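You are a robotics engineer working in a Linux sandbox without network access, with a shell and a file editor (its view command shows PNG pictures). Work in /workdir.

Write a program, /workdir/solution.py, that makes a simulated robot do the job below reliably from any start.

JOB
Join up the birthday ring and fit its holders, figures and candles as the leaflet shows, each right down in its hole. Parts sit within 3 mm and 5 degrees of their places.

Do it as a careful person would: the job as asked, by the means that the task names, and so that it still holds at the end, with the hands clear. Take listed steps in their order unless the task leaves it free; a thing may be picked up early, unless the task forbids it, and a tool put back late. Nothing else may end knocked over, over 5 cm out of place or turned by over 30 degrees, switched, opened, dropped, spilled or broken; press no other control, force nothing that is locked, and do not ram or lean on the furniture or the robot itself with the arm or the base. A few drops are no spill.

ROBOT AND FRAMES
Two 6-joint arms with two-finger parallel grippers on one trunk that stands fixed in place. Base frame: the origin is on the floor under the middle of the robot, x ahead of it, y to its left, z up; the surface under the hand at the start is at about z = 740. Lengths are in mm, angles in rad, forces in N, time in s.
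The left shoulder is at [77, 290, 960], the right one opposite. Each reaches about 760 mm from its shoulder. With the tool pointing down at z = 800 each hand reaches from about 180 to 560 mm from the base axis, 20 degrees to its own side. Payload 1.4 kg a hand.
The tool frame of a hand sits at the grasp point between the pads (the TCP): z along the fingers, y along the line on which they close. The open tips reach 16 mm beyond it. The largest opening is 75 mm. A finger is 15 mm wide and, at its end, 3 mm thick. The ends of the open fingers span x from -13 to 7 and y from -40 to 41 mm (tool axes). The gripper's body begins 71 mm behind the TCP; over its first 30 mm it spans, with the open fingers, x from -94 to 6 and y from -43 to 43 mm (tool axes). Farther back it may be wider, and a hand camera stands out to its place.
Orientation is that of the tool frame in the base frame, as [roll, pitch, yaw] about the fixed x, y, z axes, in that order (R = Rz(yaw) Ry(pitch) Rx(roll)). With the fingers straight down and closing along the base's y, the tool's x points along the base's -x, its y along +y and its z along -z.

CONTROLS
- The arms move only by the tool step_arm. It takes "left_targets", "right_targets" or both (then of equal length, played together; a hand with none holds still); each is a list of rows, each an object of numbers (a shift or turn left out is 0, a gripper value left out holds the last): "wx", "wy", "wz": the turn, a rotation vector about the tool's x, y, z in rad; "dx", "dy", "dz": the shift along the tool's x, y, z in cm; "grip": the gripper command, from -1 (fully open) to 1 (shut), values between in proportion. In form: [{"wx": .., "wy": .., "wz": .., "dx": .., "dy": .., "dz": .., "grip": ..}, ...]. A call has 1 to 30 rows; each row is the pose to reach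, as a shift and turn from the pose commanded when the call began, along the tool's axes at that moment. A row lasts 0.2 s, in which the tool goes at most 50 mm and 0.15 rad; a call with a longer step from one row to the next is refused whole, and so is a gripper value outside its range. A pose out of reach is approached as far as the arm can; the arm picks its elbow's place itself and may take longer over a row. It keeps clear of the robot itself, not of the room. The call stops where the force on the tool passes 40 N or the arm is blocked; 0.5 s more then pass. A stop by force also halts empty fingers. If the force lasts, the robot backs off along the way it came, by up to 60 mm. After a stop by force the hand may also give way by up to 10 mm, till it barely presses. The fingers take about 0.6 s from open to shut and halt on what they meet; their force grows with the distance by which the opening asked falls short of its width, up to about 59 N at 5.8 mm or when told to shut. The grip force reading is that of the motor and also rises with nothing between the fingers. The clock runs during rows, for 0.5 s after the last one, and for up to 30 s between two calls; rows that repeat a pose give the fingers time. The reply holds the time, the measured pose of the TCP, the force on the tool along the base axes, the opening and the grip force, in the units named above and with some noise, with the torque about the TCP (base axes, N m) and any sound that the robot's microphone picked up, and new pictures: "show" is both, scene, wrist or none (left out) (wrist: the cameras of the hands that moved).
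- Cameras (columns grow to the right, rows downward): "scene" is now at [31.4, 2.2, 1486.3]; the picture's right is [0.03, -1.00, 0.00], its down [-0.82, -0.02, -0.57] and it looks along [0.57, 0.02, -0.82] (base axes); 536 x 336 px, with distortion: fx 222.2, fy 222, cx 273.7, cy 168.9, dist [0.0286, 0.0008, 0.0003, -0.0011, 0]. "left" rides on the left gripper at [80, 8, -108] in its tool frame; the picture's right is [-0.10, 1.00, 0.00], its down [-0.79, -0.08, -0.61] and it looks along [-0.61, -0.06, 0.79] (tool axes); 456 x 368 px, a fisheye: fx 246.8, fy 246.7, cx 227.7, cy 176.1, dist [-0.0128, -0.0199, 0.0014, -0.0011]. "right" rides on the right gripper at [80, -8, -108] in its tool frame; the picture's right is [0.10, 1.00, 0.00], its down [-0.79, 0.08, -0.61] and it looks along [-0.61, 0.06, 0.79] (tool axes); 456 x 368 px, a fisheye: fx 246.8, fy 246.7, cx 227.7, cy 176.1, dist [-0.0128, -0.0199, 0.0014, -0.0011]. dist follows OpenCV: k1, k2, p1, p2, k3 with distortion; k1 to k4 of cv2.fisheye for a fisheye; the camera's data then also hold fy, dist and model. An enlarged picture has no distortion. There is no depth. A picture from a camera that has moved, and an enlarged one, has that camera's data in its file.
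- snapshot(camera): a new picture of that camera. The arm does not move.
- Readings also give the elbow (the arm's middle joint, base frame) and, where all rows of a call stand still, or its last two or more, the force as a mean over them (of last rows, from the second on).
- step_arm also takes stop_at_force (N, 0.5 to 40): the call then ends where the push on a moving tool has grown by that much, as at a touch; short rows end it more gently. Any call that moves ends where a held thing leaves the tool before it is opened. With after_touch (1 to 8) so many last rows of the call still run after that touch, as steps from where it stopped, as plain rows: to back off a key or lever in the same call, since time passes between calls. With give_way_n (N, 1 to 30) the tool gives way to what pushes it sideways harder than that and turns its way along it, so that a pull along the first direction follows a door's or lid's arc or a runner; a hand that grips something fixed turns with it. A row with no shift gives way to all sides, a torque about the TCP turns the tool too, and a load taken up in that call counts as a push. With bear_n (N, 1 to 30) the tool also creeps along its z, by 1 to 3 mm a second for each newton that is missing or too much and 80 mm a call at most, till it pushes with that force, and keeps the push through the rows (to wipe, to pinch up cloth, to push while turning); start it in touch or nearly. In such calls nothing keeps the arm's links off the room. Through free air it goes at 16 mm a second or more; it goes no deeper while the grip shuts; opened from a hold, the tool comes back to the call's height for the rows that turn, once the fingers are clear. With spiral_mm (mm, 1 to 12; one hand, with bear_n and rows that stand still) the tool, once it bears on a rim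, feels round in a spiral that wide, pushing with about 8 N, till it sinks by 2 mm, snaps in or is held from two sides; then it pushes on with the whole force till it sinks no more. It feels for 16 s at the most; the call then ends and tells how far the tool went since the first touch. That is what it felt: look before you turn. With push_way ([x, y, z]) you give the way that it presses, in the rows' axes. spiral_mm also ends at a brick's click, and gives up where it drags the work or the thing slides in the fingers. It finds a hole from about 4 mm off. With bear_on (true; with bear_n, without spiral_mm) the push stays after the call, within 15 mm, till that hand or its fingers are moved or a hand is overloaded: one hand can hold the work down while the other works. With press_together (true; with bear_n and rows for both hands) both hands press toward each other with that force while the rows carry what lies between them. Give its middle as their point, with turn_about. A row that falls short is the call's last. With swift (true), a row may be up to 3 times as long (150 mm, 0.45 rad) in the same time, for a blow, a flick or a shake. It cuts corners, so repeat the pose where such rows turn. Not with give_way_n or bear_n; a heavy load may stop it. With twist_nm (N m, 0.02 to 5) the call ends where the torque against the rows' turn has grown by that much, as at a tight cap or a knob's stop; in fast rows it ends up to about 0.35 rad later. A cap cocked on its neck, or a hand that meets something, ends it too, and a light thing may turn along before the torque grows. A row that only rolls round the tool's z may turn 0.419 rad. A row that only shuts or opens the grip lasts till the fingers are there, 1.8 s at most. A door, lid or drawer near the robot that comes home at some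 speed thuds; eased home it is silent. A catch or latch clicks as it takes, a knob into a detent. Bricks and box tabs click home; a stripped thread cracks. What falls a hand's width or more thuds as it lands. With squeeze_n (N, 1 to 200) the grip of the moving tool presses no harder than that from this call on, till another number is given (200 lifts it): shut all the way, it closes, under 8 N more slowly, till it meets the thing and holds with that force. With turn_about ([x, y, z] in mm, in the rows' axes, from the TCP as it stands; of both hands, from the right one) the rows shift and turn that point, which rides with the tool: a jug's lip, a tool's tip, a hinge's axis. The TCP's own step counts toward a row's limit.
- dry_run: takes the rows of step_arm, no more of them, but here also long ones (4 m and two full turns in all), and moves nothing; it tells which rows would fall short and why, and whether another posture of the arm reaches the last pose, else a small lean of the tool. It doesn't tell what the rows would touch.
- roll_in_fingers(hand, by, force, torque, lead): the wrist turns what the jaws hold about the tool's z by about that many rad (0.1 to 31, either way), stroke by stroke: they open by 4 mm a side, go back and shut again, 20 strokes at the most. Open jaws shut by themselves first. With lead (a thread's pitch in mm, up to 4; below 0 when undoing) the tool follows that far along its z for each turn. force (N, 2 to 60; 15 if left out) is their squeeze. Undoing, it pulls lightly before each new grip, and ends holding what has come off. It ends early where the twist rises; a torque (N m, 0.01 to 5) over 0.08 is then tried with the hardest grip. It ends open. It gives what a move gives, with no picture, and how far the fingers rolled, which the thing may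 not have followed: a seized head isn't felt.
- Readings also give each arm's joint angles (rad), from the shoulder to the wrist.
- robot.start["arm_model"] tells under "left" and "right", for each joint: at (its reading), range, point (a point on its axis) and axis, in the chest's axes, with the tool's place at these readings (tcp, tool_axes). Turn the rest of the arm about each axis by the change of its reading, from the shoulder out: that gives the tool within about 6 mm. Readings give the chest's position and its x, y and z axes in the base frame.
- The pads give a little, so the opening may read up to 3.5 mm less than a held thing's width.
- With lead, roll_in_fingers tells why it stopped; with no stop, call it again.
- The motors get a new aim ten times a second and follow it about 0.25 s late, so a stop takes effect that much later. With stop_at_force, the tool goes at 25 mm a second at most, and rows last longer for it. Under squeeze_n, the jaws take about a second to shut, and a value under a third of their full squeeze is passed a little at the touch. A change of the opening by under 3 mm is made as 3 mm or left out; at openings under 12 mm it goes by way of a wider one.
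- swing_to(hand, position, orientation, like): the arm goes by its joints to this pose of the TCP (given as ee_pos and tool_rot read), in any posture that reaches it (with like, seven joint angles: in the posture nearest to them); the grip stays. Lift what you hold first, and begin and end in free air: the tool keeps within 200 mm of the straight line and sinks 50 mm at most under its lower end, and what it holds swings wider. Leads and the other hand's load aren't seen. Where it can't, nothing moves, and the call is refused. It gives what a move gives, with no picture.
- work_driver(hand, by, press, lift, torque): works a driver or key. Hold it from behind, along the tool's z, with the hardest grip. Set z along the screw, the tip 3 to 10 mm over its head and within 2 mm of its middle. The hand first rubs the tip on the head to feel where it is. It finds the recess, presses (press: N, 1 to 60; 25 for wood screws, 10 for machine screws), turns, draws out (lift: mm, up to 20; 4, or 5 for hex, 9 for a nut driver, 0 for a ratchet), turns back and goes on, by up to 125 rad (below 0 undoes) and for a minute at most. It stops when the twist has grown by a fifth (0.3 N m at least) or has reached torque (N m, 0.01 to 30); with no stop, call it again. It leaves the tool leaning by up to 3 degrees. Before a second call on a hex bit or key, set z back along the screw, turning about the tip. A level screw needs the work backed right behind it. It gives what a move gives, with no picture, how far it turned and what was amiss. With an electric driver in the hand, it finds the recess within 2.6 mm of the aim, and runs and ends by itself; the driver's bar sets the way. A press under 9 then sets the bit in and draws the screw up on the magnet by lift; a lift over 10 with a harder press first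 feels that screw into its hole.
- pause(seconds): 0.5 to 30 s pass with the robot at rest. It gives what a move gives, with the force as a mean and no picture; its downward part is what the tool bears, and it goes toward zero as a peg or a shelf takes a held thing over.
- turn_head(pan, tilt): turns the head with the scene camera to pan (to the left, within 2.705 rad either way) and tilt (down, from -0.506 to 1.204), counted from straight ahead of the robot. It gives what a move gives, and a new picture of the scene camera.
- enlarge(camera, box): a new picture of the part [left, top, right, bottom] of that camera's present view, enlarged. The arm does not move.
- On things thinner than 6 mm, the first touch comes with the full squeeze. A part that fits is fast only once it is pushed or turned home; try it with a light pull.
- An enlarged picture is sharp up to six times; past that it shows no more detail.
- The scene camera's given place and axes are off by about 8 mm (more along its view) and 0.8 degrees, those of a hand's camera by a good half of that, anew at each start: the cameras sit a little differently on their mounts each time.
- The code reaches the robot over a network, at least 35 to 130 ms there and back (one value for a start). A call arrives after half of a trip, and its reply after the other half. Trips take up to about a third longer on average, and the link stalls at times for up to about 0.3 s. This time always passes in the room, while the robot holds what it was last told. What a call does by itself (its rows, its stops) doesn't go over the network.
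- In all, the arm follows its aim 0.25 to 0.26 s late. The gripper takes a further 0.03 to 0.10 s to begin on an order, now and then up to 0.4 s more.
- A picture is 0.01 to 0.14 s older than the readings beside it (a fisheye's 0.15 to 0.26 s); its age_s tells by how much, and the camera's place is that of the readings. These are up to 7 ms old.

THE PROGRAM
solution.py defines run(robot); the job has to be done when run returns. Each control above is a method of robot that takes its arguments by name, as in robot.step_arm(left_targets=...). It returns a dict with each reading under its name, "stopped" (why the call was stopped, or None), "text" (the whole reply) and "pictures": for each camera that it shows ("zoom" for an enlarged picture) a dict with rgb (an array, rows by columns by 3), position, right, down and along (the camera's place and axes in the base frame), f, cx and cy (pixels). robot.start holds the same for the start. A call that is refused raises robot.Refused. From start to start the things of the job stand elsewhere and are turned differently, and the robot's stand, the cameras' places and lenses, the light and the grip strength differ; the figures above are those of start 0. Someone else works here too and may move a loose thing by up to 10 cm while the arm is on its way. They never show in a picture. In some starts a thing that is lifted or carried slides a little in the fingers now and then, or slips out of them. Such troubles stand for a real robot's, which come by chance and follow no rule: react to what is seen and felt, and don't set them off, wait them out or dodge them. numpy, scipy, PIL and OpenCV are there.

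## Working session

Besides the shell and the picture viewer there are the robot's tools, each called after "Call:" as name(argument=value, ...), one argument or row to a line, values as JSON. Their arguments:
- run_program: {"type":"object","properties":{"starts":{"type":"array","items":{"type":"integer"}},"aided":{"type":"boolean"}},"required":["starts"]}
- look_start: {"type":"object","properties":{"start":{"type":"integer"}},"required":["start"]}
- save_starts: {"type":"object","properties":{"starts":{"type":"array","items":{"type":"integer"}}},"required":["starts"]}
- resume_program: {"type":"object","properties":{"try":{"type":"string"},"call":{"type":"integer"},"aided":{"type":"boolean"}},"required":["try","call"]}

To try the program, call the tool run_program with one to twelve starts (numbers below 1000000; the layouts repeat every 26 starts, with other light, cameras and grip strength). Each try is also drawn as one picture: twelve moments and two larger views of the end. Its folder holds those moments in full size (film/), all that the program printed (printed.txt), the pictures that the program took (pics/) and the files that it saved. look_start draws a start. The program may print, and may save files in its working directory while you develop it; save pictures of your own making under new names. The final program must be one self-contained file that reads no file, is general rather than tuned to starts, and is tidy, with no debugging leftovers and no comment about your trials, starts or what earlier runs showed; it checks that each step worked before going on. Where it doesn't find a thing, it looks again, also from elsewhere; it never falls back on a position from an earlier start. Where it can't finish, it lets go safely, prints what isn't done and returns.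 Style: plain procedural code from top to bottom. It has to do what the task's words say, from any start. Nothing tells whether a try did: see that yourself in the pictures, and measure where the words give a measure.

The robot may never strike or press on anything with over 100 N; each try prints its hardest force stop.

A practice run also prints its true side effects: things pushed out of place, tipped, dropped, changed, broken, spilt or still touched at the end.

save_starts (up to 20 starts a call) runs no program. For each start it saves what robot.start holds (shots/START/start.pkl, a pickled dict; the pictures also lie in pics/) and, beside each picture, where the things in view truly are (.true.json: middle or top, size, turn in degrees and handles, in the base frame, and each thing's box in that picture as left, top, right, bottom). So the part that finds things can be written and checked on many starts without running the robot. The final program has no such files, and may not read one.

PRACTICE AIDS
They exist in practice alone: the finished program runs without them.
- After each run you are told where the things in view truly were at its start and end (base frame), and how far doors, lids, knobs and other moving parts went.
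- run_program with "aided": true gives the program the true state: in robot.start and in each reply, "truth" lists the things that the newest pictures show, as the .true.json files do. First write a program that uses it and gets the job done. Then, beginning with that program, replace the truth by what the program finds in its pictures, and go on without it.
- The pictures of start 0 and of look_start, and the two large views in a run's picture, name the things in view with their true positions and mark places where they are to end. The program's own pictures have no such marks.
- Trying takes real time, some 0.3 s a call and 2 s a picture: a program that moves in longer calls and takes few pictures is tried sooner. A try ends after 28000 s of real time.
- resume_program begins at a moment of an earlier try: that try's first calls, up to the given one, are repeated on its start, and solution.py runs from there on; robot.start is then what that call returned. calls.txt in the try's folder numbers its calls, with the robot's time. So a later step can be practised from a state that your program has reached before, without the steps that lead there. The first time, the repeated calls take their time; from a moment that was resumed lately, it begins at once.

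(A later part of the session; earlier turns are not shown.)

```bash
cd /workdir; cat src/p5_robot.py
```

```text
# ---------------------------------------------------------------- moving
# A step that goes wrong raises RuntimeError; the main loop then takes stock and goes on from there.

PARKING = {"left": (88, -3, 93, 80, 0, 0), "right": (-42, -3, 93, 80, 0, 0)}
# A tremble of about the joints' dead band, in degrees, lets them settle free of their friction.
TREMBLE = np.array([0.2, 0.5, -0.4, 0.4, 0.3, 0.3])
# The joints that move the tool sideways have play; to keep a sideways aim, they are left still.
TREMBLE_IN_PLANE = TREMBLE * (0, 1, 1, 1, 0, 0)


def call(name, **arguments):
    reply = getattr(state["robot"], name)(**arguments)
    if "left_ee_pos" in reply:
        state["reply"] = reply
    return reply


def commanded(hand):
    """The joint readings that the present command aims at."""
    return joint_angles(hand, state[hand]["command"]) + state[hand]["lag"]


def play(hand, path):
    """Takes the arm through a list of joint angles, one row each."""
    arm = state[hand]
    for first in range(0, len(path), 30):
        poses = [joint_frames(hand, angles)[-1] for angles in path[first:first + 30]]
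        steps = [between(np.eye(4), inverse(arm["command"]) @ pose) * (1, 1, 1, 0.1, 0.1, 0.1) for pose in poses]
        rows = [dict(zip(("wx", "wy", "wz", "dx", "dy", "dz"), step.tolist())) for step in steps]
        stopped = call("step_arm", **{hand + "_targets": rows})["stopped"]
        arm["command"] = read_tool(hand) if stopped else poses[-1]
        if stopped:
            raise RuntimeError(f"the {hand} arm was stopped: {stopped}")


def gap_between(hand, a, b):
    """The turn (degrees) and the shift of the tool between two sets of joint angles."""
    step = between(joint_frames(hand, a)[-1], joint_frames(hand, b)[-1])
    return np.degrees(np.linalg.norm(step[:3])), np.linalg.norm(step[3:])


def smooth_leg(hand, marks):
    """Rows along a line of joint angles that start and end gently."""
    gaps = np.array([gap_between(hand, a, b) for a, b in zip(marks, marks[1:])])
    times = np.r_[0, np.cumsum((gaps / (5.2, 36)).max(1) + 1e-6)]
    count = int(times[-1] + 2.5)
    speeds = np.minimum(1, np.minimum(np.arange(count) + 0.5, count - np.arange(count) - 0.5) / 1.5)
    moments = np.cumsum(speeds) / speeds.sum() * times[-1]
    return list(np.array([np.interp(moments, times, joint) for joint in np.transpose(marks)]).T)


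def relax(hand):
    """Takes the command back to where the arm has got to, so that it no longer presses."""
    arm = state[hand]
    arm["lag"] = np.zeros(6)
    play(hand, smooth_leg(hand, np.linspace(commanded(hand), joint_angles(hand, read_tool(hand)), 8)))


def settle(hand, path, gain, tremble=TREMBLE):
    """Plays a path, trembles at its end, and learns by gain how far the arm rests from its command."""
    arm = state[hand]
    sizes = np.r_[np.full(len(path) - 1, 1.6), np.linspace(1.7, 0.4, 12), 0]
    rows = np.vstack([path, [path[-1]] * 12]) - arm["lag"]
    play(hand, rows + np.outer(sizes * (-1) ** np.arange(len(rows)), tremble))
    miss = between(joint_frames(hand, path[-1])[-1], read_tool(hand))
    if gain and (np.linalg.norm(miss * (120, 120, 120, 1, 1, 1)) > 22 or miss[5] > 8):
        state["failed tools"].append(tool_at(hand, path[-1]))
        relax(hand)
        raise RuntimeError(f"the {hand} arm was held up")
    arm["lag"] = np.clip(arm["lag"] + gain * (joint_angles(hand, read_tool(hand)) - path[-1]), -1.5, 1.5)


def ease(hand, tool, pace=6.0, gain=0.3, tremble=TREMBLE):
    """A short, exact move, at pace mm a row. The gain is 0 where it may end in touch."""
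    start, end = commanded(hand), angles_for(hand, tool)
    angle, length = gap_between(hand, start, end)
    settle(hand, np.linspace(start, end, int(max(length / pace, angle / 2)) + 2)[1:], gain, tremble)


def free_passage(hand, angles):
    """Whether the gripper and what it holds are well clear of all else at these angles."""
    tool, held = tool_at(hand, angles), state["held"] if hand == state["busy hand"] else None
    others = others_than(held)
    if held is not None:
        skin = apply(tool @ held["in hand"], SHAPES[held["kind"]]["skin"])
        if min(room_gap(skin).min(), thing_gap(skin, others).min()) < 14:
            return False
    return clear_of_trunk(joint_frames(hand, angles)[-1]) and clearance(tool, opening_of(hand), others) > 14


def column(hand, tool, top):
    """Joint angles from a tool pose straight up to the height top."""
    rise = max(top - tool[2, 3], 0)
    return [angles_for(hand, raised(tool, height)) for height in np.linspace(0, rise, int(rise / 20) + 2)]


def travel(hand, tool):
    """Up, across as low as is safe, and down to a tool pose in free air."""
    arm = state[hand]
    arm["drift"] = np.eye(4)
    start = tool_at(hand, commanded(hand))
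    for top in np.arange(min(start[2, 3], tool[2, 3]), 1060, 15):
        up, down = column(hand, start, top), column(hand, tool, top)[::-1]
        angle, length = gap_between(hand, up[-1], down[0])
        across = np.linspace(up[-1], down[0], int(max(length / 14, angle / 5, np.ptp([up[-1], down[0]], axis=0).max() / 6)) + 2)
        if all(free_passage(hand, angles) for angles in across[np.argsort(np.arange(len(across)) % 4)]):
            break
    path = [row for leg in (up, across, down) if np.ptp(leg, axis=0).max() > 0.05 for row in smooth_leg(hand, leg)]
    play(hand, [angles - arm["lag"] for angles in path])
    settle(hand, [down[-1]], 0.8 if state["held"] is not None else 0.5)


def park(hand):
    """Lifts the hand and takes it out of the head camera's view and of the other arm's way."""
    arm, pose = state[hand], joint_frames(hand, PARKING[hand])[-1]
    arm["drift"], arm["lag"] = np.eye(4), np.zeros(6)
    if np.linalg.norm(read_tool(hand)[:3, 3] - pose[:3, 3]) < 30:
        return
    start = tool_at(hand, commanded(hand))
    if start[2, 3] < 940:
        play(hand, smooth_leg(hand, column(hand, start, 990)))
    marks = np.linspace(commanded(hand), PARKING[hand], 20)
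    play(hand, smooth_leg(hand, marks))
    call("swing_to", hand=hand, position=pose[:3, 3].tolist(),
         orientation=Rotation.from_matrix(pose[:3, :3]).as_euler("xyz").tolist())
    arm["command"] = pose


def open_to(hand, opening):
    if abs(opening_of(hand) - opening) > 3:
        call("step_arm", **{hand + "_targets": [{"grip": float(np.clip(1 - opening / 37.5, -1, 1))}]})


# ---------------------------------------------------------------- looking

HEAD_AIM = {"pan": 0.3, "tilt": 1.0}
WORK_AREA = (150, -420), (720, 820)
# How true the map is as a whole, and the share of its edges that has to show in a hand's view.
MAP_ERROR = spread(0.4, 0.3, 1.0, 0.8)
MAP_MATCH = 0.5
# The outer edge of a finger on the camera's side, as (y from the pad, z).
FINGER_EDGE = np.array([(0, 15.7), (2.2, 15.7), (3.2, 14.5), (7.6, -11), (20.4, -42)])


def as_view(picture):
    axes = Rotation.from_matrix(np.transpose([picture["right"], picture["down"], picture["along"]]))
    return {"image": cv2.GaussianBlur(np.asarray(picture["rgb"], np.float32), (0, 0), 0.7), "f": picture["f"],
            "centre": np.array([picture["cx"], picture["cy"]]), "pose": frame(axes.as_matrix(), picture["position"])}


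def enlarged(camera, low, high):
    return as_view(call("enlarge", camera=camera, box=np.r_[low, high].astype(int).tolist())["pictures"]["zoom"])


def head_view():
    """A sharp picture of the work area, joined from enlarged ones."""
    whole = as_view(call("turn_head", **HEAD_AIM)["pictures"]["scene"])
    (near, right), (far, left) = WORK_AREA
    pixels = project(whole, [(x, y, BOARD_Z) for x in np.linspace(near, far, 20) for y in np.linspace(right, left, 40)])
    size = np.array(whole["image"].shape[1::-1])
    pixels = np.clip(pixels, 1, size - 2)
    tile = np.array([116, 73])
    views = [enlarged("scene", pixels.min(0), pixels.max(0))]
    for top in np.arange(pixels[:, 1].min(), pixels[:, 1].max() - 20, tile[1] - 6):
        band = pixels[(pixels[:, 1] > top + 8) & (pixels[:, 1] < top + tile[1] - 8), 0]
        count = int(np.ceil((np.ptp(band) - 20) / (tile[0] - 6)))
        for centre in (band.min() + band.max()) / 2 + (np.arange(count) - (count - 1) / 2) * (tile[0] - 6):
            low = np.clip((centre - tile[0] / 2, top), 0, size - tile)
            views.append(enlarged("scene", low, low + tile))
    return mosaic(views)


def survey():
    """Parks the arms and maps all things anew with the head camera."""
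    for hand in sorted(SIDES, key=lambda hand: hand != state["busy hand"]):
        park(hand)
    view = head_view()
    expected = state["things"]
    if "head" not in state:
        if not find_board(view):
            raise RuntimeError("the board is not in sight")
        best = [(kind, *result) for kind in PIECES for result in search(view, kind, [0], [])[:1]]
        expected = [sighted(view, kind, pose) for kind, score, pose in best if score > 0.65]
        state["head"] = head_correction(view, expected)
        find_board(dict(view, pose=state["head"] @ view["pose"]))
        for piece in expected:
            piece["pose"] = shifted_to_level(state["head"] @ view["pose"], state["head"] @ piece["pose"])
    view["pose"] = state["head"] @ view["pose"]
    # The second round knows what hides what.
    state["things"], state["map is fresh"] = take_stock(view, take_stock(view, expected)), True


def shifted_to_level(camera, pose):
    eye, point = camera[:3, 3], apply(pose, (74, 0, 0))
    return shift(*(eye - point) * (BOARD_Z - point[2]) / (eye[2] - point[2])) @ pose


def hand_view(hand, points=None):
    """A picture of the hand's camera, enlarged to the points, or else a wide one."""
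    arm = state[hand]
    lens = arm["lens"]
    low, high = lens["centre"] - 150, lens["centre"] + 150
    if points is not None:
        local = apply(inverse(true_tool(hand) @ arm["mount"]), points)
        radius = np.hypot(local[:, 0], local[:, 1]) + 1e-6
        offsets = lens["f"] * local[:, :2] * (np.arctan2(radius, local[:, 2]) / radius)[:, None]
        offsets = offsets[np.linalg.norm(offsets, axis=1) < 205]
        if len(offsets):
            centre = lens["centre"] + (offsets.min(0) + offsets.max(0)) / 2
            half = np.maximum(np.ptp(offsets, axis=0) / 2 + 8, 38)
            low, high = centre - half, centre + half
    view = enlarged(hand, np.maximum(low, 0), np.minimum(high, lens["image"].shape[1::-1]))
    view["angles"] = joint_angles(hand, read_tool(hand))
    aim_view(hand, view)
    return view


def aim_view(hand, view):
    tool = tool_at(hand, view["angles"])
    view["pose"], view["gripper"] = tool @ state[hand]["mount"], (tool, opening_of(hand))


def fit_mount(hand, view):
    """Finds from the open fingers in a view where the camera truly sits on the gripper."""
    arm = state[hand]
    line, way = along_loop(FINGER_EDGE, 0.7)
    count = int(np.linalg.norm(np.diff(FINGER_EDGE, axis=0), axis=1).sum() / 0.7)
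    line, way = line[:count] + (opening_of(hand) / 2, 0), way[:count]
    to_camera = inverse(arm["given mount"])
    points = apply(to_camera, np.vstack([np.c_[np.full(count, 6.5), line * (side, 1)] for side in (-1, 1)]))
    ways = np.vstack([np.c_[np.zeros(count), way * (side, 1)] for side in (-1, 1)]) @ to_camera[:3, :3].T
    plain = dict(view, pose=np.eye(4))
    fits = []
    for _, offset in best_shifts(plain, *edge_pixels(plain, np.eye(4), points, ways), view["f"] / 10, 4):
        start = shift(*offset * points[:, 2].mean() / view["f"], 0)
        fits.append(fit_edges(plain, start, points, ways, np.eye(4), spread(0.5, 0.5, 5, 5), (10, 8, 6, 4, 3, 2, 2)))
    pose, _, found = max(fits, key=lambda fit: fit[2])
    if found > arm["mount found"]:
        arm["mount"], arm["mount found"] = arm["given mount"] @ inverse(pose), found
        aim_view(hand, view)


def fit_slopes(hand, view, pose):
    """How the place at which a view shows a pose depends on the arm's fit, and how unsure that makes it."""
    arm = state[hand]
    riding = inverse(fitted_tool(hand, view["angles"], arm["fit"])) @ pose
    slopes = np.transpose([between(pose, fitted_tool(hand, view["angles"], arm["fit"] + step) @ riding)
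                           for step in 0.01 * np.eye(len(USUAL_FIT))]) / 0.01
    return slopes, slopes @ arm["fit error"] @ slopes.T + JOINT_PLAY


def learn(hand, view, slopes, weight, miss, tool):
    """Mends the arm's fit by what a view has missed, once for each travel. The drift makes up the rest."""
    arm = state[hand]
    if np.allclose(arm["drift"], np.eye(4)):
        gain = arm["fit error"] @ slopes.T @ weight
        arm["fit"] = arm["fit"] + gain @ miss
        arm["fit error"] = arm["fit error"] - gain @ slopes @ arm["fit error"]
    arm["drift"] = tool @ inverse(fitted_tool(hand, view["angles"], arm["fit"]))
    aim_view(hand, view)


def map_outline(view):
    """The edges of all mapped things that show in the view, in the base frame."""
    rows = [np.zeros((0, 6))]
    for thing in state["things"]:
        points, ways = outline(view, thing["kind"], thing["pose"], others_than(thing))
        rows.append(np.c_[apply(thing["pose"], points), ways @ thing["pose"][:3, :3].T])
    rows = np.vstack(rows)
    return np.hsplit(rows[in_picture(view, project(view, rows[:, :3]))], 2)


def match_map(hand, view):
    """Lays the whole map over a wide view and learns from that how far off the arm is. Tells whether it fits."""
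    points, ways = map_outline(view)
    if len(points) < 150:
        return False
    pose = shift(*points.mean(0))
    points = points - pose[:3, 3]
    slopes, arm_error = fit_slopes(hand, view, pose)
    error, ray = arm_error + MAP_ERROR, view["pose"][:3, 2]
    starts = []
    for guess in (nudge(pose, np.r_[roll * ray, depth * ray]) for roll in (0, -0.05, 0.05) for depth in (0, -12, 12)):
        starts += [(score, shifted_in_view(view, pose[:3, 3], guess, offset, error))
                   for score, offset in best_shifts(view, *edge_pixels(view, guess, points, ways), view["f"] / 4, 2)]
    fits = [fit_edges(view, start, points, ways, pose, 4 * error, (12, 10, 8, 6, 5, 4, 3, 3, 2, 2))
            for _, start in sorted(starts, key=lambda start: -start[0])[:6] + [(0, pose)]]
    seen, information, found = max(fits, key=lambda fit: fit[2])
    if found < MAP_MATCH:
        return False
    weight = information @ np.linalg.inv(np.eye(6) + error @ information)
    learn(hand, view, slopes, weight, between(seen, pose), pose @ inverse(seen) @ view["gripper"][0])
    return True


def locate(hand, view, thing, reach):
    """Measures a thing in a hand's view, and shares the surprise between its pose and the arm's errors.

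    The thing stays on the level on which it rests, and the parts that are already joined move as one.
    """
    kind, pose = thing["kind"], thing["pose"]
    slopes, arm_error = fit_slopes(hand, view, pose)
    error = arm_error + thing["error"]
    reach += min(2.5 * np.sqrt(np.diag(error)[3:].max()), 20)
    seen, information, match = measure(view, kind, pose, 4 * error, others_than(thing), reach)
    if match < GOOD_MATCH:
        return False
    seen = spun(seen, pose[:3, 1]) if kind in PROFILES else seen
    miss = between(seen, pose)
    weight = information @ np.linalg.inv(np.eye(6) + error @ information)
    weight *= min(1.0, (15 / max(miss @ weight @ miss, 1e-9)) ** 2)
    found = nudge(seen, arm_error @ weight @ miss)
    if lies_flat(kind, pose):
        found = laid_flat(kind, found)
    elif is_done(thing):
        found = shift(*(found - pose)[:2, 3], 0) @ pose
    else:
        found = stood_up(kind, found) if stands(kind, pose) else found
        found = raised(found, LEVELS[np.abs(LEVELS - lowest(kind, pose)).argmin()] - lowest(kind, found))
    move_together(list(filter(is_done, state["things"])) if is_done(thing) else [thing], found @ inverse(pose))
    learn(hand, view, slopes, weight, miss, found @ inverse(seen) @ view["gripper"][0])
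    return True


def relocate(view, thing, error, reach):
    """Measures a thing in a view whose pose is taken as true."""
    pose, _, found = measure(view, thing["kind"], thing["pose"], error, others_than(thing), reach)
    if found >= GOOD_MATCH:
        thing["pose"] = pose
    return found >= GOOD_MATCH


def lookout(hand, point, swerve=0.0, tilts=range(-20, 41, 10)):
    """A tool pose high above the things, from which the camera sees the point; None if there is none."""
    heading = bearing(point - shoulder(hand)) + swerve
    tools = np.array([shift(*point) @ pointing(heading, tilt) @ shift(90, 0, -110) for tilt in tilts])
    tools[:, 2, 3] = np.maximum(tools[:, 2, 3], 900)
    costs = strain(hand, tools)
    return tools[costs.argmin()] if np.isfinite(costs.min()) else None


def calibrate(hand):
    """Learns the arm's errors from a few wide views of the things that the head camera has placed."""
    arm = state[hand]
    arm.update({"fit": USUAL_FIT, "fit error": np.diag(FIT_SPREAD ** 2)})
    open_to(hand, 75)
    parts = [thing for thing in state["things"] if thing["kind"] in PROFILES] or state["things"]
    centre = np.median([middle(thing["kind"], thing["pose"]) for thing in parts], axis=0)
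    spots = [(centre, 0), (apply(state["board"], (0, 0, 20)), 25), (centre - (80, 0, 20), -25)]
    matches = 0
    for point, swerve in spots[::(-1) ** len(state["failed tools"])]:
        tool = lookout(hand, point, swerve * SIDES[hand])
        if tool is not None:
            travel(hand, tool)
            view = hand_view(hand)
            fit_mount(hand, view)
            matches += match_map(hand, view)
    if matches < 2 or arm["mount found"] < GOOD_MATCH:
        raise RuntimeError(f"the {hand} hand's camera could not be calibrated")
    arm["ready"] = True
```

```bash
cd /workdir; cat src/p6_job.py
```

```text
# ---------------------------------------------------------------- picking and placing

# Where a part is aimed, beside its hole, after each time that it has come down on the rim.
RETRY_SHIFTS = [(0, 0), (0, 0), (0, 0), (-1, 0), (1, 0), (0, 1), (0, -1), (-2, 0), (2, 0)]
# Grip forces in N: light for the wax and the thin brass, firm for the wooden parts.
SQUEEZES = {**dict.fromkeys(COUNTS, 42), "holder": 20, "candle": 20}
# The program gives up after so many rounds without one more part in place.
PATIENCE = 14


def take_turn(hand):
    """Gives the table to one arm."""
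    if hand != state["busy hand"]:
        park(state["busy hand"])
        state["busy hand"] = hand
    if not state[hand]["ready"]:
        calibrate(hand)


def surround(things, margin):
    """Points that span the things, and a margin around them."""
    skin = np.vstack([skin_of(thing)[::3] for thing in things])
    return np.vstack([skin + margin * way for way in (*np.eye(3)[:2], *-np.eye(3)[:2])])


def tool_for(kind, pose, grip, near):
    """The tool pose that has a part at that pose in that grip, turned like the tool pose near."""
    return (spun(pose, (near @ inverse(grip))[:3, 1]) if kind in PROFILES else pose) @ grip


def headroom(thing, tool):
    """How far the tool has to rise till its fingertips are above the thing."""
    return max(skin_of(thing)[:, 2].max() - tool[2, 3] + 16, 10) + 12


def seek(hand, point, kind):
    """Looks from above for a part near the point that is not on the map. Tells whether one was found."""
    tool = lookout(hand, point)
    if tool is None:
        return False
    take_turn(hand)
    travel(hand, tool)
    open_to(hand, 75)
    view, things = hand_view(hand), state["things"]
    match_map(hand, view)
    seated = [confirm(view, kind, seat, things) for seat in open_seats(kind)]
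    for thing in chain(filter(None, seated), sightings(view, kind, things)):
        if np.linalg.norm(middle(kind, thing["pose"]) - point) < 130 and is_new(view, kind, thing["pose"], things):
            things.append(dict(thing, error=thing["error"] + spread(0, 2, 3, 1)))
            return True
    return False


def doubt(thing):
    """Takes a thing off the map, as it may never have been there."""
    state["things"] = others_than(thing)
    state["doubts"].append(middle(thing["kind"], thing["pose"]))


def overlaps_twin(thing):
    """Whether a part shares its room with another one of its kind: then both are one."""
    return thing_gap(skin_of(thing), of_kind(thing["kind"], others_than(thing))).min() < -3


def pick(plan):
    """Takes a part and lifts it. If it lies otherwise than was planned for, only the map is mended."""
    hand, thing, hold, tool = plan["hand"], plan["thing"], plan["hold"], plan["tool"]
    kind = thing["kind"]
    open_to(hand, hold["opening"])
    travel(hand, raised(tool, headroom(thing, tool)))
    for attempt in range(5):
        view = hand_view(hand, surround([thing], 8 if attempt else 16))
        turn_right_way(view, thing, others_than(thing))
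        if not locate(hand, view, thing, 4 if attempt else 8) or overlaps_twin(thing):
            state["failed tools"].append(tool)
            doubt(thing)
            if not seek(hand, middle(kind, thing["pose"]), kind):
                raise RuntimeError(f"the {kind} is not where it was")
            return
        planned, tool = tool, tool_for(kind, thing["pose"], hold["grip"], tool)
        if np.linalg.norm(tool[:3, 3] - planned[:3, 3]) > 10 or clearance(tool, hold["opening"], others_than(thing)) < 0:
            state["failed tools"].append(planned)
            return
        if np.linalg.norm(true_tool(hand)[:3, 3] - tool[:3, 3]) < 1.2 + 0.3 * attempt:
            break
        ease(hand, tool, 10)
    in_hand = inverse(true_tool(hand)) @ thing["pose"]
    call("step_arm", squeeze_n=SQUEEZES[kind], **{hand + "_targets": [{"grip": 1}]})
    if not -4.5 < opening_of(hand) - hold["width"] < 3:
        open_to(hand, hold["opening"])
        raise RuntimeError(f"the fingers did not close well on the {kind}")
    thing.update({"in hand": spun(in_hand, (0, 1, 0)) if kind in PROFILES else in_hand, "hold": hold,
                  "taken at": tool})
    state["held"], state["map is fresh"] = thing, False
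    ease(hand, raised(tool, 24), 5, 0.7)
    check_grip(hand)


def rake(plan):
    """Pushes a part into the open with shut fingers."""
    hand, thing, tool = plan["hand"], plan["thing"], plan["tool"]
    kind = thing["kind"]
    state["failed tools"].append(tool)
    state["map is fresh"] = False
    open_to(hand, 0)
    travel(hand, raised(tool, headroom(thing, tool)))
    for height in (10, 0):
        before = middle(kind, thing["pose"])
        if not locate(hand, hand_view(hand, surround([thing], 12)), thing, 6):
            doubt(thing)
            raise RuntimeError(f"the {kind} is not where it was")
        tool = shift(*middle(kind, thing["pose"]) - before) @ tool
        ease(hand, raised(tool, height), 5, 0)
    tool = shift(*plan["stroke"]) @ tool
    ease(hand, tool, 3, 0)
    ease(hand, raised(tool, headroom(thing, tool)), 8)


def check_grip(hand):
    if opening_of(hand) < 5:
        kind, state["held"] = state["held"]["kind"], None
        raise RuntimeError(f"the {kind} slipped out of the fingers")


def see_held(hand, view):
    """Measures how the held part sits in the fingers, if it shows there."""
    thing, tool = state["held"], view["gripper"][0]
    check_grip(hand)
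    for error, reach in ((spread(4, 4, 3, 3), 6), (spread(15, 15, 8, 8), 18)):
        thing["pose"] = tool @ thing["in hand"]
        if relocate(view, thing, error, reach):
            thing["in hand"] = inverse(tool) @ thing["pose"]
            return True
    return False


def hosts_of(kind, goal):
    """The things that take a part at its goal: ring pieces, and for a candle then its holder."""
    if kind in PIECES:
        return [piece for name in PIECES[:PIECES.index(kind)] for piece in of_kind(name)]
    groups = [[piece for name in PIECES for piece in of_kind(name)]] + [of_kind("holder")] * (kind == "candle")
    return [min(group, key=lambda host: np.linalg.norm(middle(host["kind"], host["pose"]) - goal[:3, 3])) for group in groups]


def exact_goal(kind, goal):
    """The seat nearest to goal; for the last piece, the pose that suits both of its joints."""
    seat = min(seats(kind), key=lambda seat: np.linalg.norm(seat[:3, 3] - goal[:3, 3]), default=None)
    if seat is None or np.linalg.norm(seat[:3, 3] - goal[:3, 3]) > 25:
        raise RuntimeError(f"the place for the {kind} has moved")
    if kind == "pink":
        socket, knob = (apply(turn("z", end), (RING_RADIUS, 10.45, 0)) for end in (-60, 60))
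        ends = np.array([apply(of_kind("orange")[0]["pose"], knob), apply(seat, knob)])
        seat = seat @ turn("z", bearing(seat[:3, :3].T @ (ends[1] - ends[0])) - bearing(knob - socket))
        seat = shift(*ends.mean(0) - apply(seat, (socket + knob) / 2)) @ seat
    return seat


def carry_held(hand):
    """Puts the held part on the map where the hand is now."""
    if state["held"] is not None:
        state["held"]["pose"] = true_tool(hand) @ state["held"]["in hand"]


def look_at_work(hand, thing, hosts):
    """Measures the things that take a part, and gives a view of the part itself."""
    pieces = [host for host in hosts if host["kind"] in PIECES]
    for piece in pieces:
        carry_held(hand)
        view = hand_view(hand, skin_of(piece))
        if not (locate(hand, view, piece, 5) if piece is pieces[0] else relocate(view, piece, spread(0.3, 1, 1.5, 0.4), 4)):
            raise RuntimeError(f"the {piece['kind']} piece is not where it was")
    carry_held(hand)
    holders = of_kind("holder", hosts)
    view = hand_view(hand, surround([thing, *holders], 8))
    if not all(relocate(view, holder, spread(1, 1, 1.2, 0.3), 4) for holder in holders):
        raise RuntimeError("the holder is not where it was")
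    return view


def offset_from(kind, pose, goal):
    """How far a part's pegs or joints lie beside their goal, and above it."""
    if kind in PIECES:
        errors = joint_errors(pose, goal) @ goal[:3, :3]
        return np.linalg.norm(errors[:, :2], axis=1).max(), errors[:, 2].max()
    error = apply(inverse(goal), pose[:3, 3])
    return np.hypot(error[0], error[1]), error[2]


def aimed_tool(hand):
    return tool_at(hand, commanded(hand))


def held_tool(hand, goal):
    """The tool pose that brings the held part to goal. A turned part may keep a slight lean."""
    thing = state["held"]
    kind, pose = thing["kind"], aimed_tool(hand) @ thing["in hand"]
    step = between(pose, spun(goal, pose[:3, 1]) if kind in PROFILES else goal)
    angle = np.degrees(np.linalg.norm(step[:3]))
    shares = [1] if kind in PIECES else [0] if angle < 2 else [share for share in (1, 0.5, 0) if (1 - share) * angle < 6]
    for share in shares:
        tool = nudge(pose, np.r_[share * step[:3], step[3:]]) @ inverse(thing["in hand"])
        shortfall = np.linalg.norm(between(tool, tool_at(hand, angles_for(hand, tool))) * (60, 60, 60, 1, 1, 1))
        if shortfall < 1.5 and clearance(tool, opening_of(hand), others_than(thing)) > -3:
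            return tool
    raise RuntimeError(f"the {kind} can't be brought there as it is held")


def depth_error(view, goal, excess):
    """How far off along the line of sight a part is seen, if it looks so much higher than it is."""
    ray = unit(goal[:3, 3] - view["pose"][:3, 3])
    return ray * np.clip(excess / ray[2], -3, 3)


def insert(hand, goal):
    """Steers the held part over its seat by sight and lowers it, till it is right down.

    The aim is the height over the seat at which the part was last sent. When the part stops on the rim
    its true height is known, and that corrects the camera's sense of distance.
    """
    thing = state["held"]
    kind = thing["kind"]
    hosts, depth = hosts_of(kind, goal), DEPTHS[kind]
    aim, blocks, hovers, presses, bias = np.inf, 0, 0, 0, np.zeros(3)
    while blocks < len(RETRY_SHIFTS) and hovers < 8 and presses < 5:
        view = look_at_work(hand, thing, hosts)
        if not see_held(hand, view):
            raise RuntimeError(f"the {kind} does not show in the fingers")
        goal = exact_goal(kind, goal)
        beside, above = offset_from(kind, thing["pose"], shift(*bias + (*RETRY_SHIFTS[blocks], 0)) @ goal)
        if aim > depth:
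            lined_up = aim < np.inf and beside < (0.5 if kind in PIECES else 0.8) + 0.2 * hovers
            aim, hovers = (depth - 6, 0) if lined_up else (depth + 4, hovers + 1)
        elif above > depth - (3 if aim > 0 else 5):
            bias = bias + (0.7 * depth_error(view, goal, above - depth + 0.3) if kind in PROFILES else 0)
            aim, blocks, presses = depth + 4, blocks + 1, 0
        else:
            down = above < (1 if aim > 0 else 2.5)
            if down and (kind != "orange" or abs(chord_error(thing["pose"], hosts[0]["pose"])) < 0.4 + 0.15 * presses):
                return goal
            aim, presses = -1.5 - 1.5 * presses * (not down), presses + 1
        target = shift(*bias + (*RETRY_SHIFTS[blocks % len(RETRY_SHIFTS)], aim)) @ goal
        if aim > depth:
            ease(hand, held_tool(hand, target))
        elif aim > 0:
            ease(hand, held_tool(hand, target), 2, 0, TREMBLE_IN_PLANE)
        elif kind in PIECES:
            ease(hand, held_tool(hand, raised(goal, aim)), 3, 0)
        else:
            ease(hand, raised(aimed_tool(hand), (target - aimed_tool(hand) @ thing["in hand"])[2, 3]), 3, 0)
    raise RuntimeError(f"the {kind} did not go into its place")


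def set_down(hand, goal):
    """Lowers the held part until the board bears it."""
    for height in (12, 5):
        see_held(hand, look_at_work(hand, state["held"], []))
        ease(hand, held_tool(hand, raised(goal, height)), 5)
    lower_to_touch(hand)


def lower_to_touch(hand):
    """Lowers the hand in small steps till it no longer follows."""
    thing, tool = state["held"], true_tool(hand)
    for _ in range(12):
        skin = apply(tool @ thing["in hand"], SHAPES[thing["kind"]]["skin"])
        tool = raised(tool, -max(min(ground_gap(skin).min(), thing_gap(skin, others_than(thing)).min()) + 1, 3))
        ease(hand, tool, 5, 0)
        if true_tool(hand)[2, 3] > tool[2, 3] + 3:
            return


def let_go(hand):
    """Takes the load off, opens the fingers and lifts them clear."""
    thing = state["held"]
    tool = true_tool(hand)
    thing["pose"] = tool @ thing["in hand"]
    relax(hand)
    open_to(hand, thing["hold"]["opening"])
    state["held"] = None
    ease(hand, raised(tool, headroom(thing, tool)), 8)


def place(plan):
    """Takes the held part to its goal, lets go, and checks that it stays there."""
    hand, thing, goal = plan["hand"], plan["thing"], plan["goal"]
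    kind = thing["kind"]
    resting = kind == "blue" or plan["rest"]
    tool = tool_for(kind, goal, inverse(thing["in hand"]), goal @ plan["hold"]["grip"])
    travel(hand, raised(tool, 16 + (0 if resting else DEPTHS[kind])))
    if resting:
        set_down(hand, goal)
    else:
        goal = insert(hand, goal)
    let_go(hand)
    view = look_at_work(hand, thing, [] if resting else hosts_of(kind, goal))
    if not relocate(view, thing, spread(3, 3, 2, 2), 6):
        raise RuntimeError(f"the {kind} did not stay where it was put")
    too_high = not resting and offset_from(kind, thing["pose"], exact_goal(kind, goal))[1] > 2.8
    thing.update(sighted(view, kind, thing["pose"]), tries=0, amiss=too_high)
    if resting:
        thing["pose"] = raised(thing["pose"], BOARD_Z - lowest(kind, thing["pose"]))
    elif kind in PROFILES and not too_high:
        centre_in_seat(thing)
    state["failed tools"] = [] if is_done(thing) else state["failed tools"] + [true_tool(hand)] * (not resting)


def put_back(hand):
    """Lowers the held part where it was taken from, or as near to there as the hand gets."""
    try:
        travel(hand, raised(state["held"]["taken at"], 24))
    except RuntimeError as trouble:
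        print(f"While putting back: {trouble}")
    lower_to_touch(hand)
    let_go(hand)


def plan_held(due):
    """Where the part in the fingers goes next: to its seat if its kind is due, else to a resting place."""
    hand, thing = state["busy hand"], state["held"]
    kind, others = thing["kind"], others_than(thing)
    hold = dict(thing["hold"], grip=inverse(thing["in hand"]))
    targets = []
    if kind == due and thing.get("tries", 0) < 1 and awkwardness(kind, hold["grip"]) < 20:
        targets = [(goals, False) for goals in ([blue_goals(thing)] if kind == "blue" else [[seat] for seat in open_seats(kind)])
                   if goals and not in_the_way(kind, goals[0], state["things"])]
    targets += [(poses, True) for tilt in RESTING_TILTS.get(kind, [0]) for poses in resting_places(thing, tilt)]
    thing["tries"] = thing.get("tries", 0) + 1
    for goals, rest in targets:
        goal = best_tool(hand, kind, np.vstack([stances(kind, goal) for goal in goals]), hold, others)[2]
        if goal is not None:
            return {"thing": thing, "hand": hand, "hold": hold, "goal": goal, "rest": rest}
    return None


def look_around(kind):
    """Seeks a part with the hands' cameras: in its seats, over the board and beside it. Tells whether one was found."""
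    length = state["board size"][1] / 2
    points = [middle(kind, seat) for seat in open_seats(kind)]
    points += list(apply(state["board"], [(x, y, 0) for y in np.linspace(-length - 80, length, 6) for x in (-90, 60)]))
    return any(seek("left" if point[1] > -80 else "right", point, kind) for point in points)


def empty_hand():
    """After a failed step: tries the part in the fingers once more, or else sets it down."""
    hand = state["busy hand"]
    relax(hand)
    check_grip(hand)
    plan = plan_held(missing_steps()[0]) if state["held"].get("tries", 0) < 4 else None
    if plan is None:
        put_back(hand)
    else:
        place(plan)


def work():
    """Moves parts, in the leaflet's order, as long as that goes well."""
    failures = len(state["failed tools"])
    for _ in range(40):
        missing = missing_steps()
        if not missing or len(state["failed tools"]) > failures + 2:
            return
        plan = plan_step(missing[0])
        if plan is not None:
            take_turn(plan["hand"])
            if "stroke" in plan:
                return rake(plan)
            pick(plan)
            if state["held"] is not None:
                place(plan)
        elif len(of_kind(missing[0])) == COUNTS[missing[0]]:
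            for thing in [thing for thing in of_kind(missing[0]) if not is_done(thing)]:
                doubt(thing)
            raise RuntimeError(f"there is no way to move the {missing[0]}")
        elif not look_around(missing[0]):
            raise RuntimeError(f"a {missing[0]} can't be found")


def withdraw():
    """Leaves nothing in the fingers, and the hands clear."""
    hand = state["busy hand"]
    for _ in range(3):
        try:
            if state["held"] is not None:
                put_back(hand)
            park(hand)
            return
        except (RuntimeError, state["robot"].Refused) as trouble:
            print(f"While withdrawing: {trouble}")


def set_up(robot):
    state.clear()
    state.update({"robot": robot, "reply": robot.start, "things": [], "held": None, "busy hand": "left",
                  "failed tools": [], "doubts": []})
    for hand in SIDES:
        lens = as_view(call("snapshot", camera=hand)["pictures"][hand])
        mount = inverse(read_tool(hand)) @ lens["pose"]
        state[hand] = {"fit": USUAL_FIT, "drift": np.eye(4), "lag": np.zeros(6), "command": read_tool(hand),
                       "lens": lens, "given mount": mount, "mount": mount, "mount found": 0.0, "ready": False}


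def run(robot):
    set_up(robot)
    most_done, vain_rounds = 0, 0
    while vain_rounds < PATIENCE:
        try:
            if state["held"] is not None:
                empty_hand()
            survey()
            work()
            if state["map is fresh"] and not missing_steps():
                break
        except (RuntimeError, robot.Refused) as trouble:
            print(f"Trying again: {trouble}")
            state["failed tools"].append(true_tool(state["busy hand"]))
        done = sum(is_done(thing) for thing in state["things"])
        most_done, vain_rounds = max(done, most_done), 0 if done > most_done else vain_rounds + 1
    withdraw()
    missing = missing_steps()
    print("Not done: " + ", ".join(missing) if missing else "The ring is complete.")
```

```bash
cd /workdir; cat src/p0_shapes.py
```

```text
"""Joins the birthday ring and fits its holders, figures and candles.

The head camera maps the table. Each part is then measured with the hand's camera, picked up,
measured again in the fingers, steered over its hole, lowered, and checked.
Poses are 4 x 4 matrices in the base frame; lengths are in mm.
"""
from itertools import chain, islice

import cv2
import numpy as np
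from scipy.optimize import least_squares
from scipy.spatial import ConvexHull
from scipy.spatial.transform import Rotation

# ---------------------------------------------------------------- the kit

TABLE_Z = 740.0
BOARD_Z = 748.0
PIECES = ("blue", "orange", "pink")
FIGURE_OF = {"blue": "toadstool", "orange": "fir", "pink": "pear"}
COUNTS = {"blue": 1, "orange": 1, "pink": 1, "toadstool": 1, "fir": 1, "pear": 1, "candle": 6, "holder": 6}
RACKS = {"candle rack": (-100, -60, -20, 20, 60, 100), "figure rack": (-75, 0, 75)}
RACK_OF = {"candle": "candle rack", **dict.fromkeys(FIGURE_OF.values(), "figure rack")}
RING_RADIUS = 90.0
RING_HEIGHT = 20.0
# How deep each part goes into the one that takes it.
DEPTHS = {**dict.fromkeys(PIECES, RING_HEIGHT), "holder": 12.0, "toadstool": 12.0, "fir": 12.0, "pear": 12.0,
          "candle": 15.0}

# Turned parts: (radius, height) from the foot upwards.
PEG = [(0, 0), (6.4, 0), (7.6, 1.2), (7.6, 12)]
PROFILES = {
    "holder": PEG + [(13.4, 12), (15, 15), (9.2, 13), (9.2, 25), (7.55, 25), (6.7, 22), (6.7, 10), (0, 10)],
    "toadstool": PEG + [(11, 12), (11.5, 16), (8.5, 35), (17.8, 38), (19.5, 40), (18.5, 47), (13.1, 55), (7, 57.8),
                        (0, 59)],
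    "fir": PEG + [(10, 12), (10, 20), (18, 20), (18, 23), (11, 37), (15, 37), (15, 40), (7.1, 53), (11, 53), (11, 56),
                  (1, 72), (0, 72)],
    "pear": PEG + [(10, 12), (16.5, 18), (18.5, 27), (16, 37), (10, 47), (8, 55), (4, 60), (1.6, 60), (1.6, 68),
                   (0, 68)],
    "candle": [(0, 0), (5.1, 0), (6.05, 1), (6.05, 73.8), (2.05, 82.9), (0.6, 82.9), (0.6, 88), (0, 88)],
}
CREASES = {"holder": (4, 5, 7, 8)}

# All that is known in a run: the robot, its last reply, the arms, the board and the things.
state = {}


# ---------------------------------------------------------------- poses

def frame(rotation, position):
    pose = np.eye(4)
    pose[:3, :3], pose[:3, 3] = rotation, position
    return pose


def shift(x, y, z):
    return frame(np.eye(3), (x, y, z))


def turn(axis, degrees):
    c, s = np.cos(np.radians(degrees)), np.sin(np.radians(degrees))
    i, j = {"x": (1, 2), "y": (2, 0), "z": (0, 1)}[axis]
    pose = np.eye(4)
    pose[i, i], pose[i, j], pose[j, i], pose[j, j] = c, -s, s, c
    return pose


def inverse(pose):
    return np.linalg.inv(pose)


def apply(pose, points):
    return np.asarray(points, float) @ pose[:3, :3].T + pose[:3, 3]


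def nudge(pose, step):
    """The pose turned about its own origin by step[:3] and shifted by step[3:]."""
    return frame(Rotation.from_rotvec(step[:3]).as_matrix() @ pose[:3, :3], pose[:3, 3] + step[3:])


def between(a, b):
    """The step that nudges a into b."""
    return np.r_[Rotation.from_matrix(b[:3, :3] @ a[:3, :3].T).as_rotvec(), b[:3, 3] - a[:3, 3]]


def unit(vectors):
    return vectors / (np.linalg.norm(vectors, axis=-1, keepdims=True) + 1e-12)


def bearing(vector):
    return np.degrees(np.arctan2(vector[1], vector[0]))


def lean(pose):
    """Degrees between the pose's z and the vertical."""
    return np.degrees(np.arccos(np.clip(pose[2, 2], -1, 1)))


def spread(tilt, yaw, flat, height):
    """Covariance of a pose from its errors in degrees and mm."""
    return np.diag(np.r_[np.radians([tilt, tilt, yaw]), flat, flat, height] ** 2)


# ---------------------------------------------------------------- shapes

def arc(centre, radius, start, end, count=40):
    angles = np.radians(np.linspace(start, end, count))
    return np.add(centre, radius * np.c_[np.cos(angles), np.sin(angles)])


def piece_loops():
    """A ring piece about the ring's centre: its socket lies at -60 degrees, its knob at +60."""
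    knob = np.vstack([[(113.37, -0.22), (95.26, -0.22)], arc((90, 10.48), 8.0, -48.9, 228.9),
                      [(84.74, -0.22), (66.33, -0.22)]]) @ turn("z", 60)[:2, :2].T
    socket = np.vstack([[(66.33, 0.22), (84.02, 0.22)], arc((90, 10.43), 8.79, 227.1, -47.1),
                        [(95.98, 0.22), (113.37, 0.22)]]) @ turn("z", -60)[:2, :2].T
    rim = np.vstack([arc((0, 0), 113.37, -59, 59, 90), knob, arc((0, 0), 66.33, 59, -59, 60), socket])
    return [rim] + [arc(RING_RADIUS * turn("z", angle)[:2, 0], 8.62, 360, 0) for angle in (-40, 0, 40)]


def plank_loops(depth, length, holes=(), radius=0.0):
    rim = np.array([(1, -1), (1, 1), (-1, 1), (-1, -1)]) * (depth / 2, length / 2)
    return [rim] + [arc((0, y), radius, 360, 0) for y in holes]


def distance_field(loops, cell):
    """Signed distance to a figure given by its rim and its holes, on a grid."""
    corner = loops[0].min(0) - 30
    solid = np.zeros(((loops[0].max(0) + 30 - corner) / cell).astype(int)[::-1], np.uint8)
    cv2.fillPoly(solid, [np.round((loop - corner) / cell * 16).astype(np.int32) for loop in loops], 1, shift=4)
    field = cv2.distanceTransform(1 - solid, cv2.DIST_L2, 5) - cv2.distanceTransform(solid, cv2.DIST_L2, 5) + solid
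    return {"field": field * cell, "corner": corner, "cell": cell}


def along_loop(loop, step):
    """Evenly spaced points on a closed line, with its direction at each."""
    sides = np.roll(loop, -1, 0) - loop
    lengths = np.linalg.norm(sides, axis=1)
    ends = np.cumsum(lengths)
    at = np.arange(step / 2, ends[-1], step)
    index = np.searchsorted(ends, at)
    return loop[index] + unit(sides[index]) * (at - ends[index] + lengths[index])[:, None], unit(sides[index])


def flat_shape(loops, height, cell=0.5):
    low, high = loops[0].min(0), loops[0].max(0)
    rim = along_loop(loops[0], 8)[0]
    return {"loops": loops, "height": height, "centre": np.r_[(low + high) / 2, height / 2],
            "reach": np.linalg.norm(np.r_[high - low, height]) / 2,
            "skin": np.vstack([np.c_[rim, np.full(len(rim), z)] for z in (0, height)]),
            **distance_field(loops, cell)}


def turned_shape(profile):
    profile = np.array(profile, float)
    height = profile[:, 1].max()
    section = np.vstack([profile, profile[::-1] * (-1, 1)])
    line = np.vstack([profile, along_loop(profile, 8)[0]])
    return {"profile": profile, "section": section, "height": height, "centre": np.array([0, 0, height / 2]),
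            "reach": np.hypot(profile[:, 0], profile[:, 1] - height / 2).max(),
            "skin": np.vstack([np.c_[arc((0, 0), r, 0, 330, 12), np.full(12, z)] for r, z in line if r > 1]),
            **distance_field([section], 0.2)}


SHAPES = {kind: turned_shape(profile) for kind, profile in PROFILES.items()}
SHAPES.update(dict.fromkeys(PIECES, flat_shape(piece_loops(), RING_HEIGHT, 0.25)))
SHAPES["candle rack"] = flat_shape(plank_loops(36.2, 240, RACKS["candle rack"], 7.35), 15.6)
SHAPES["figure rack"] = flat_shape(plank_loops(35.8, 200, RACKS["figure rack"], 8.5), 11.7)


def distance(kind, pose, points):
    """Signed distance of points from a thing's surface."""
    shape = SHAPES[kind]
    local = apply(inverse(pose), points)
    if "profile" in shape:
        plane = np.stack([np.hypot(local[..., 0], local[..., 1]), local[..., 2]], -1)
    else:
        plane = local[..., :2]
    cells = (plane - shape["corner"]) / shape["cell"]
    inside = np.clip(cells, 0, np.array(shape["field"].shape[::-1]) - 1)
    index = np.rint(inside).astype(int)
    gap = shape["field"][index[..., 1], index[..., 0]] + np.abs(cells - inside).max(-1) * shape["cell"]
    if "profile" in shape:
        return gap
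    rise = np.abs(local[..., 2] - shape["height"] / 2) - shape["height"] / 2
    return np.hypot(np.maximum(gap, 0), np.maximum(rise, 0)) + np.minimum(np.maximum(gap, rise), 0)


def middle(kind, pose):
    return apply(pose, SHAPES[kind]["centre"])


def lowest(kind, pose):
    return apply(pose, SHAPES[kind]["skin"])[:, 2].min()


def resting_tilts(kind):
    """The tilts at which a turned part lies still on level ground."""
    shape = SHAPES[kind]
    heights = np.arange(0.25, shape["height"], 0.5)
    radii = np.arange(0.25, 20, 0.5)
    grid = np.stack(np.meshgrid(radii, [0], heights, indexing="ij"), -1).reshape(-1, 3)
    weight = (distance(kind, np.eye(4), grid) < 0) * grid[:, 0]
    balance = np.array([0, weight @ grid[:, 2] / weight.sum()])
    hull = shape["section"][ConvexHull(shape["section"]).vertices]
    tilts = []
    for a, b in zip(hull, np.roll(hull, -1, 0)):
        side = b - a
        if a[0] + b[0] > -1e-6 and 1 < (balance - a) @ unit(side) < np.linalg.norm(side) - 1:
            tilts.append(abs(bearing(side)))
    return sorted(tilts)


RESTING_TILTS = {kind: resting_tilts(kind) for kind in PROFILES}


def resting_pose(kind, place, tilt, yaw):
    """A thing with its middle over place[:2] and its lowest point at the height place[2]."""
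    pose = turn("z", yaw) @ turn("y", tilt)
    centre = middle(kind, pose)
    return shift(place[0] - centre[0], place[1] - centre[1], place[2] - lowest(kind, pose)) @ pose


# The gripper in the tool frame, as convex blocks. A finger's y counts from its pad outwards.
FINGER_BLOCKS = [
    [(6.5, 0, 15.7), (6.5, 3, 15.7), (-6, 0, 15.7), (-6, 3, 15.7),
     (6.5, 1, -11), (6.5, 7.6, -11), (-30, 1, -11), (-30, 7, -11)],
    [(6.5, 1, -11), (6.5, 7.6, -11), (-30, 1, -11), (-30, 7, -11),
     (6.5, 3, -55), (6.5, 25, -55), (-70, 3, -55), (-70, 25, -55)],
    [(x, y, z) for x, z in ((6.5, -55), (-70, -50), (-94, -58), (-94, -71), (6.5, -71)) for y in (3, 25)],
]
BODY_BLOCKS = [
    [(x, y, z) for x in (-94, 6.5) for y in (-43, 43) for z in (-71, -101)],
    [(x, y, z) for x in (-76, -12) for y in (-32, 32) for z in (-101, -200)],
    [(x, y, z) for x in (-12, 80) for y in (-12, 12) for z in (-117, -127)],
    [(x, y, z) for x, z in ((89, -101), (71, -115), (85, -133), (103, -119)) for y in (-19, 19)],
]


def convex_block(corners, step):
    """The bounding planes of a convex block, and points on its faces."""
    corners = np.array(corners, float)
    hull = ConvexHull(corners)
    points = []
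    for a, b, c in corners[hull.simplices]:
        count = int(max(np.linalg.norm(a - b), np.linalg.norm(b - c), np.linalg.norm(a - c)) / step) + 1
        points += [a + (b - a) * i / count + (c - a) * j / count
                   for i in range(count + 1) for j in range(count + 1 - i)]
    points = np.vstack([corners, points])
    kept = np.unique(np.floor(points / step), axis=0, return_index=True)[1]
    return hull.equations, np.vstack([corners, points[kept]])


FINGER = [convex_block(block, step) for block, step in zip(FINGER_BLOCKS, (5, 9, 14))]
BODY = [convex_block(block, step) for block, step in zip(BODY_BLOCKS, (16, 30, 12, 12))]
FINGER_SKIN = np.vstack([points for _, points in FINGER])
BODY_SKIN = np.vstack([points for _, points in BODY])


def finger_skin(opening):
    finger = FINGER_SKIN + (0, opening / 2, 0)
    return np.vstack([finger, finger * (1, -1, 1)])


def gripper_distance(tool, opening, points):
    """Signed distance of points from the fingers and the body behind them."""
    local = apply(inverse(tool), points)
    gap = (local @ BODY[0][0][:, :3].T + BODY[0][0][:, 3]).max(-1)
    local[..., 1] = np.abs(local[..., 1]) - opening / 2
    for planes, _ in FINGER:
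        gap = np.minimum(gap, (local @ planes[:, :3].T + planes[:, 3]).max(-1))
    return gap
```

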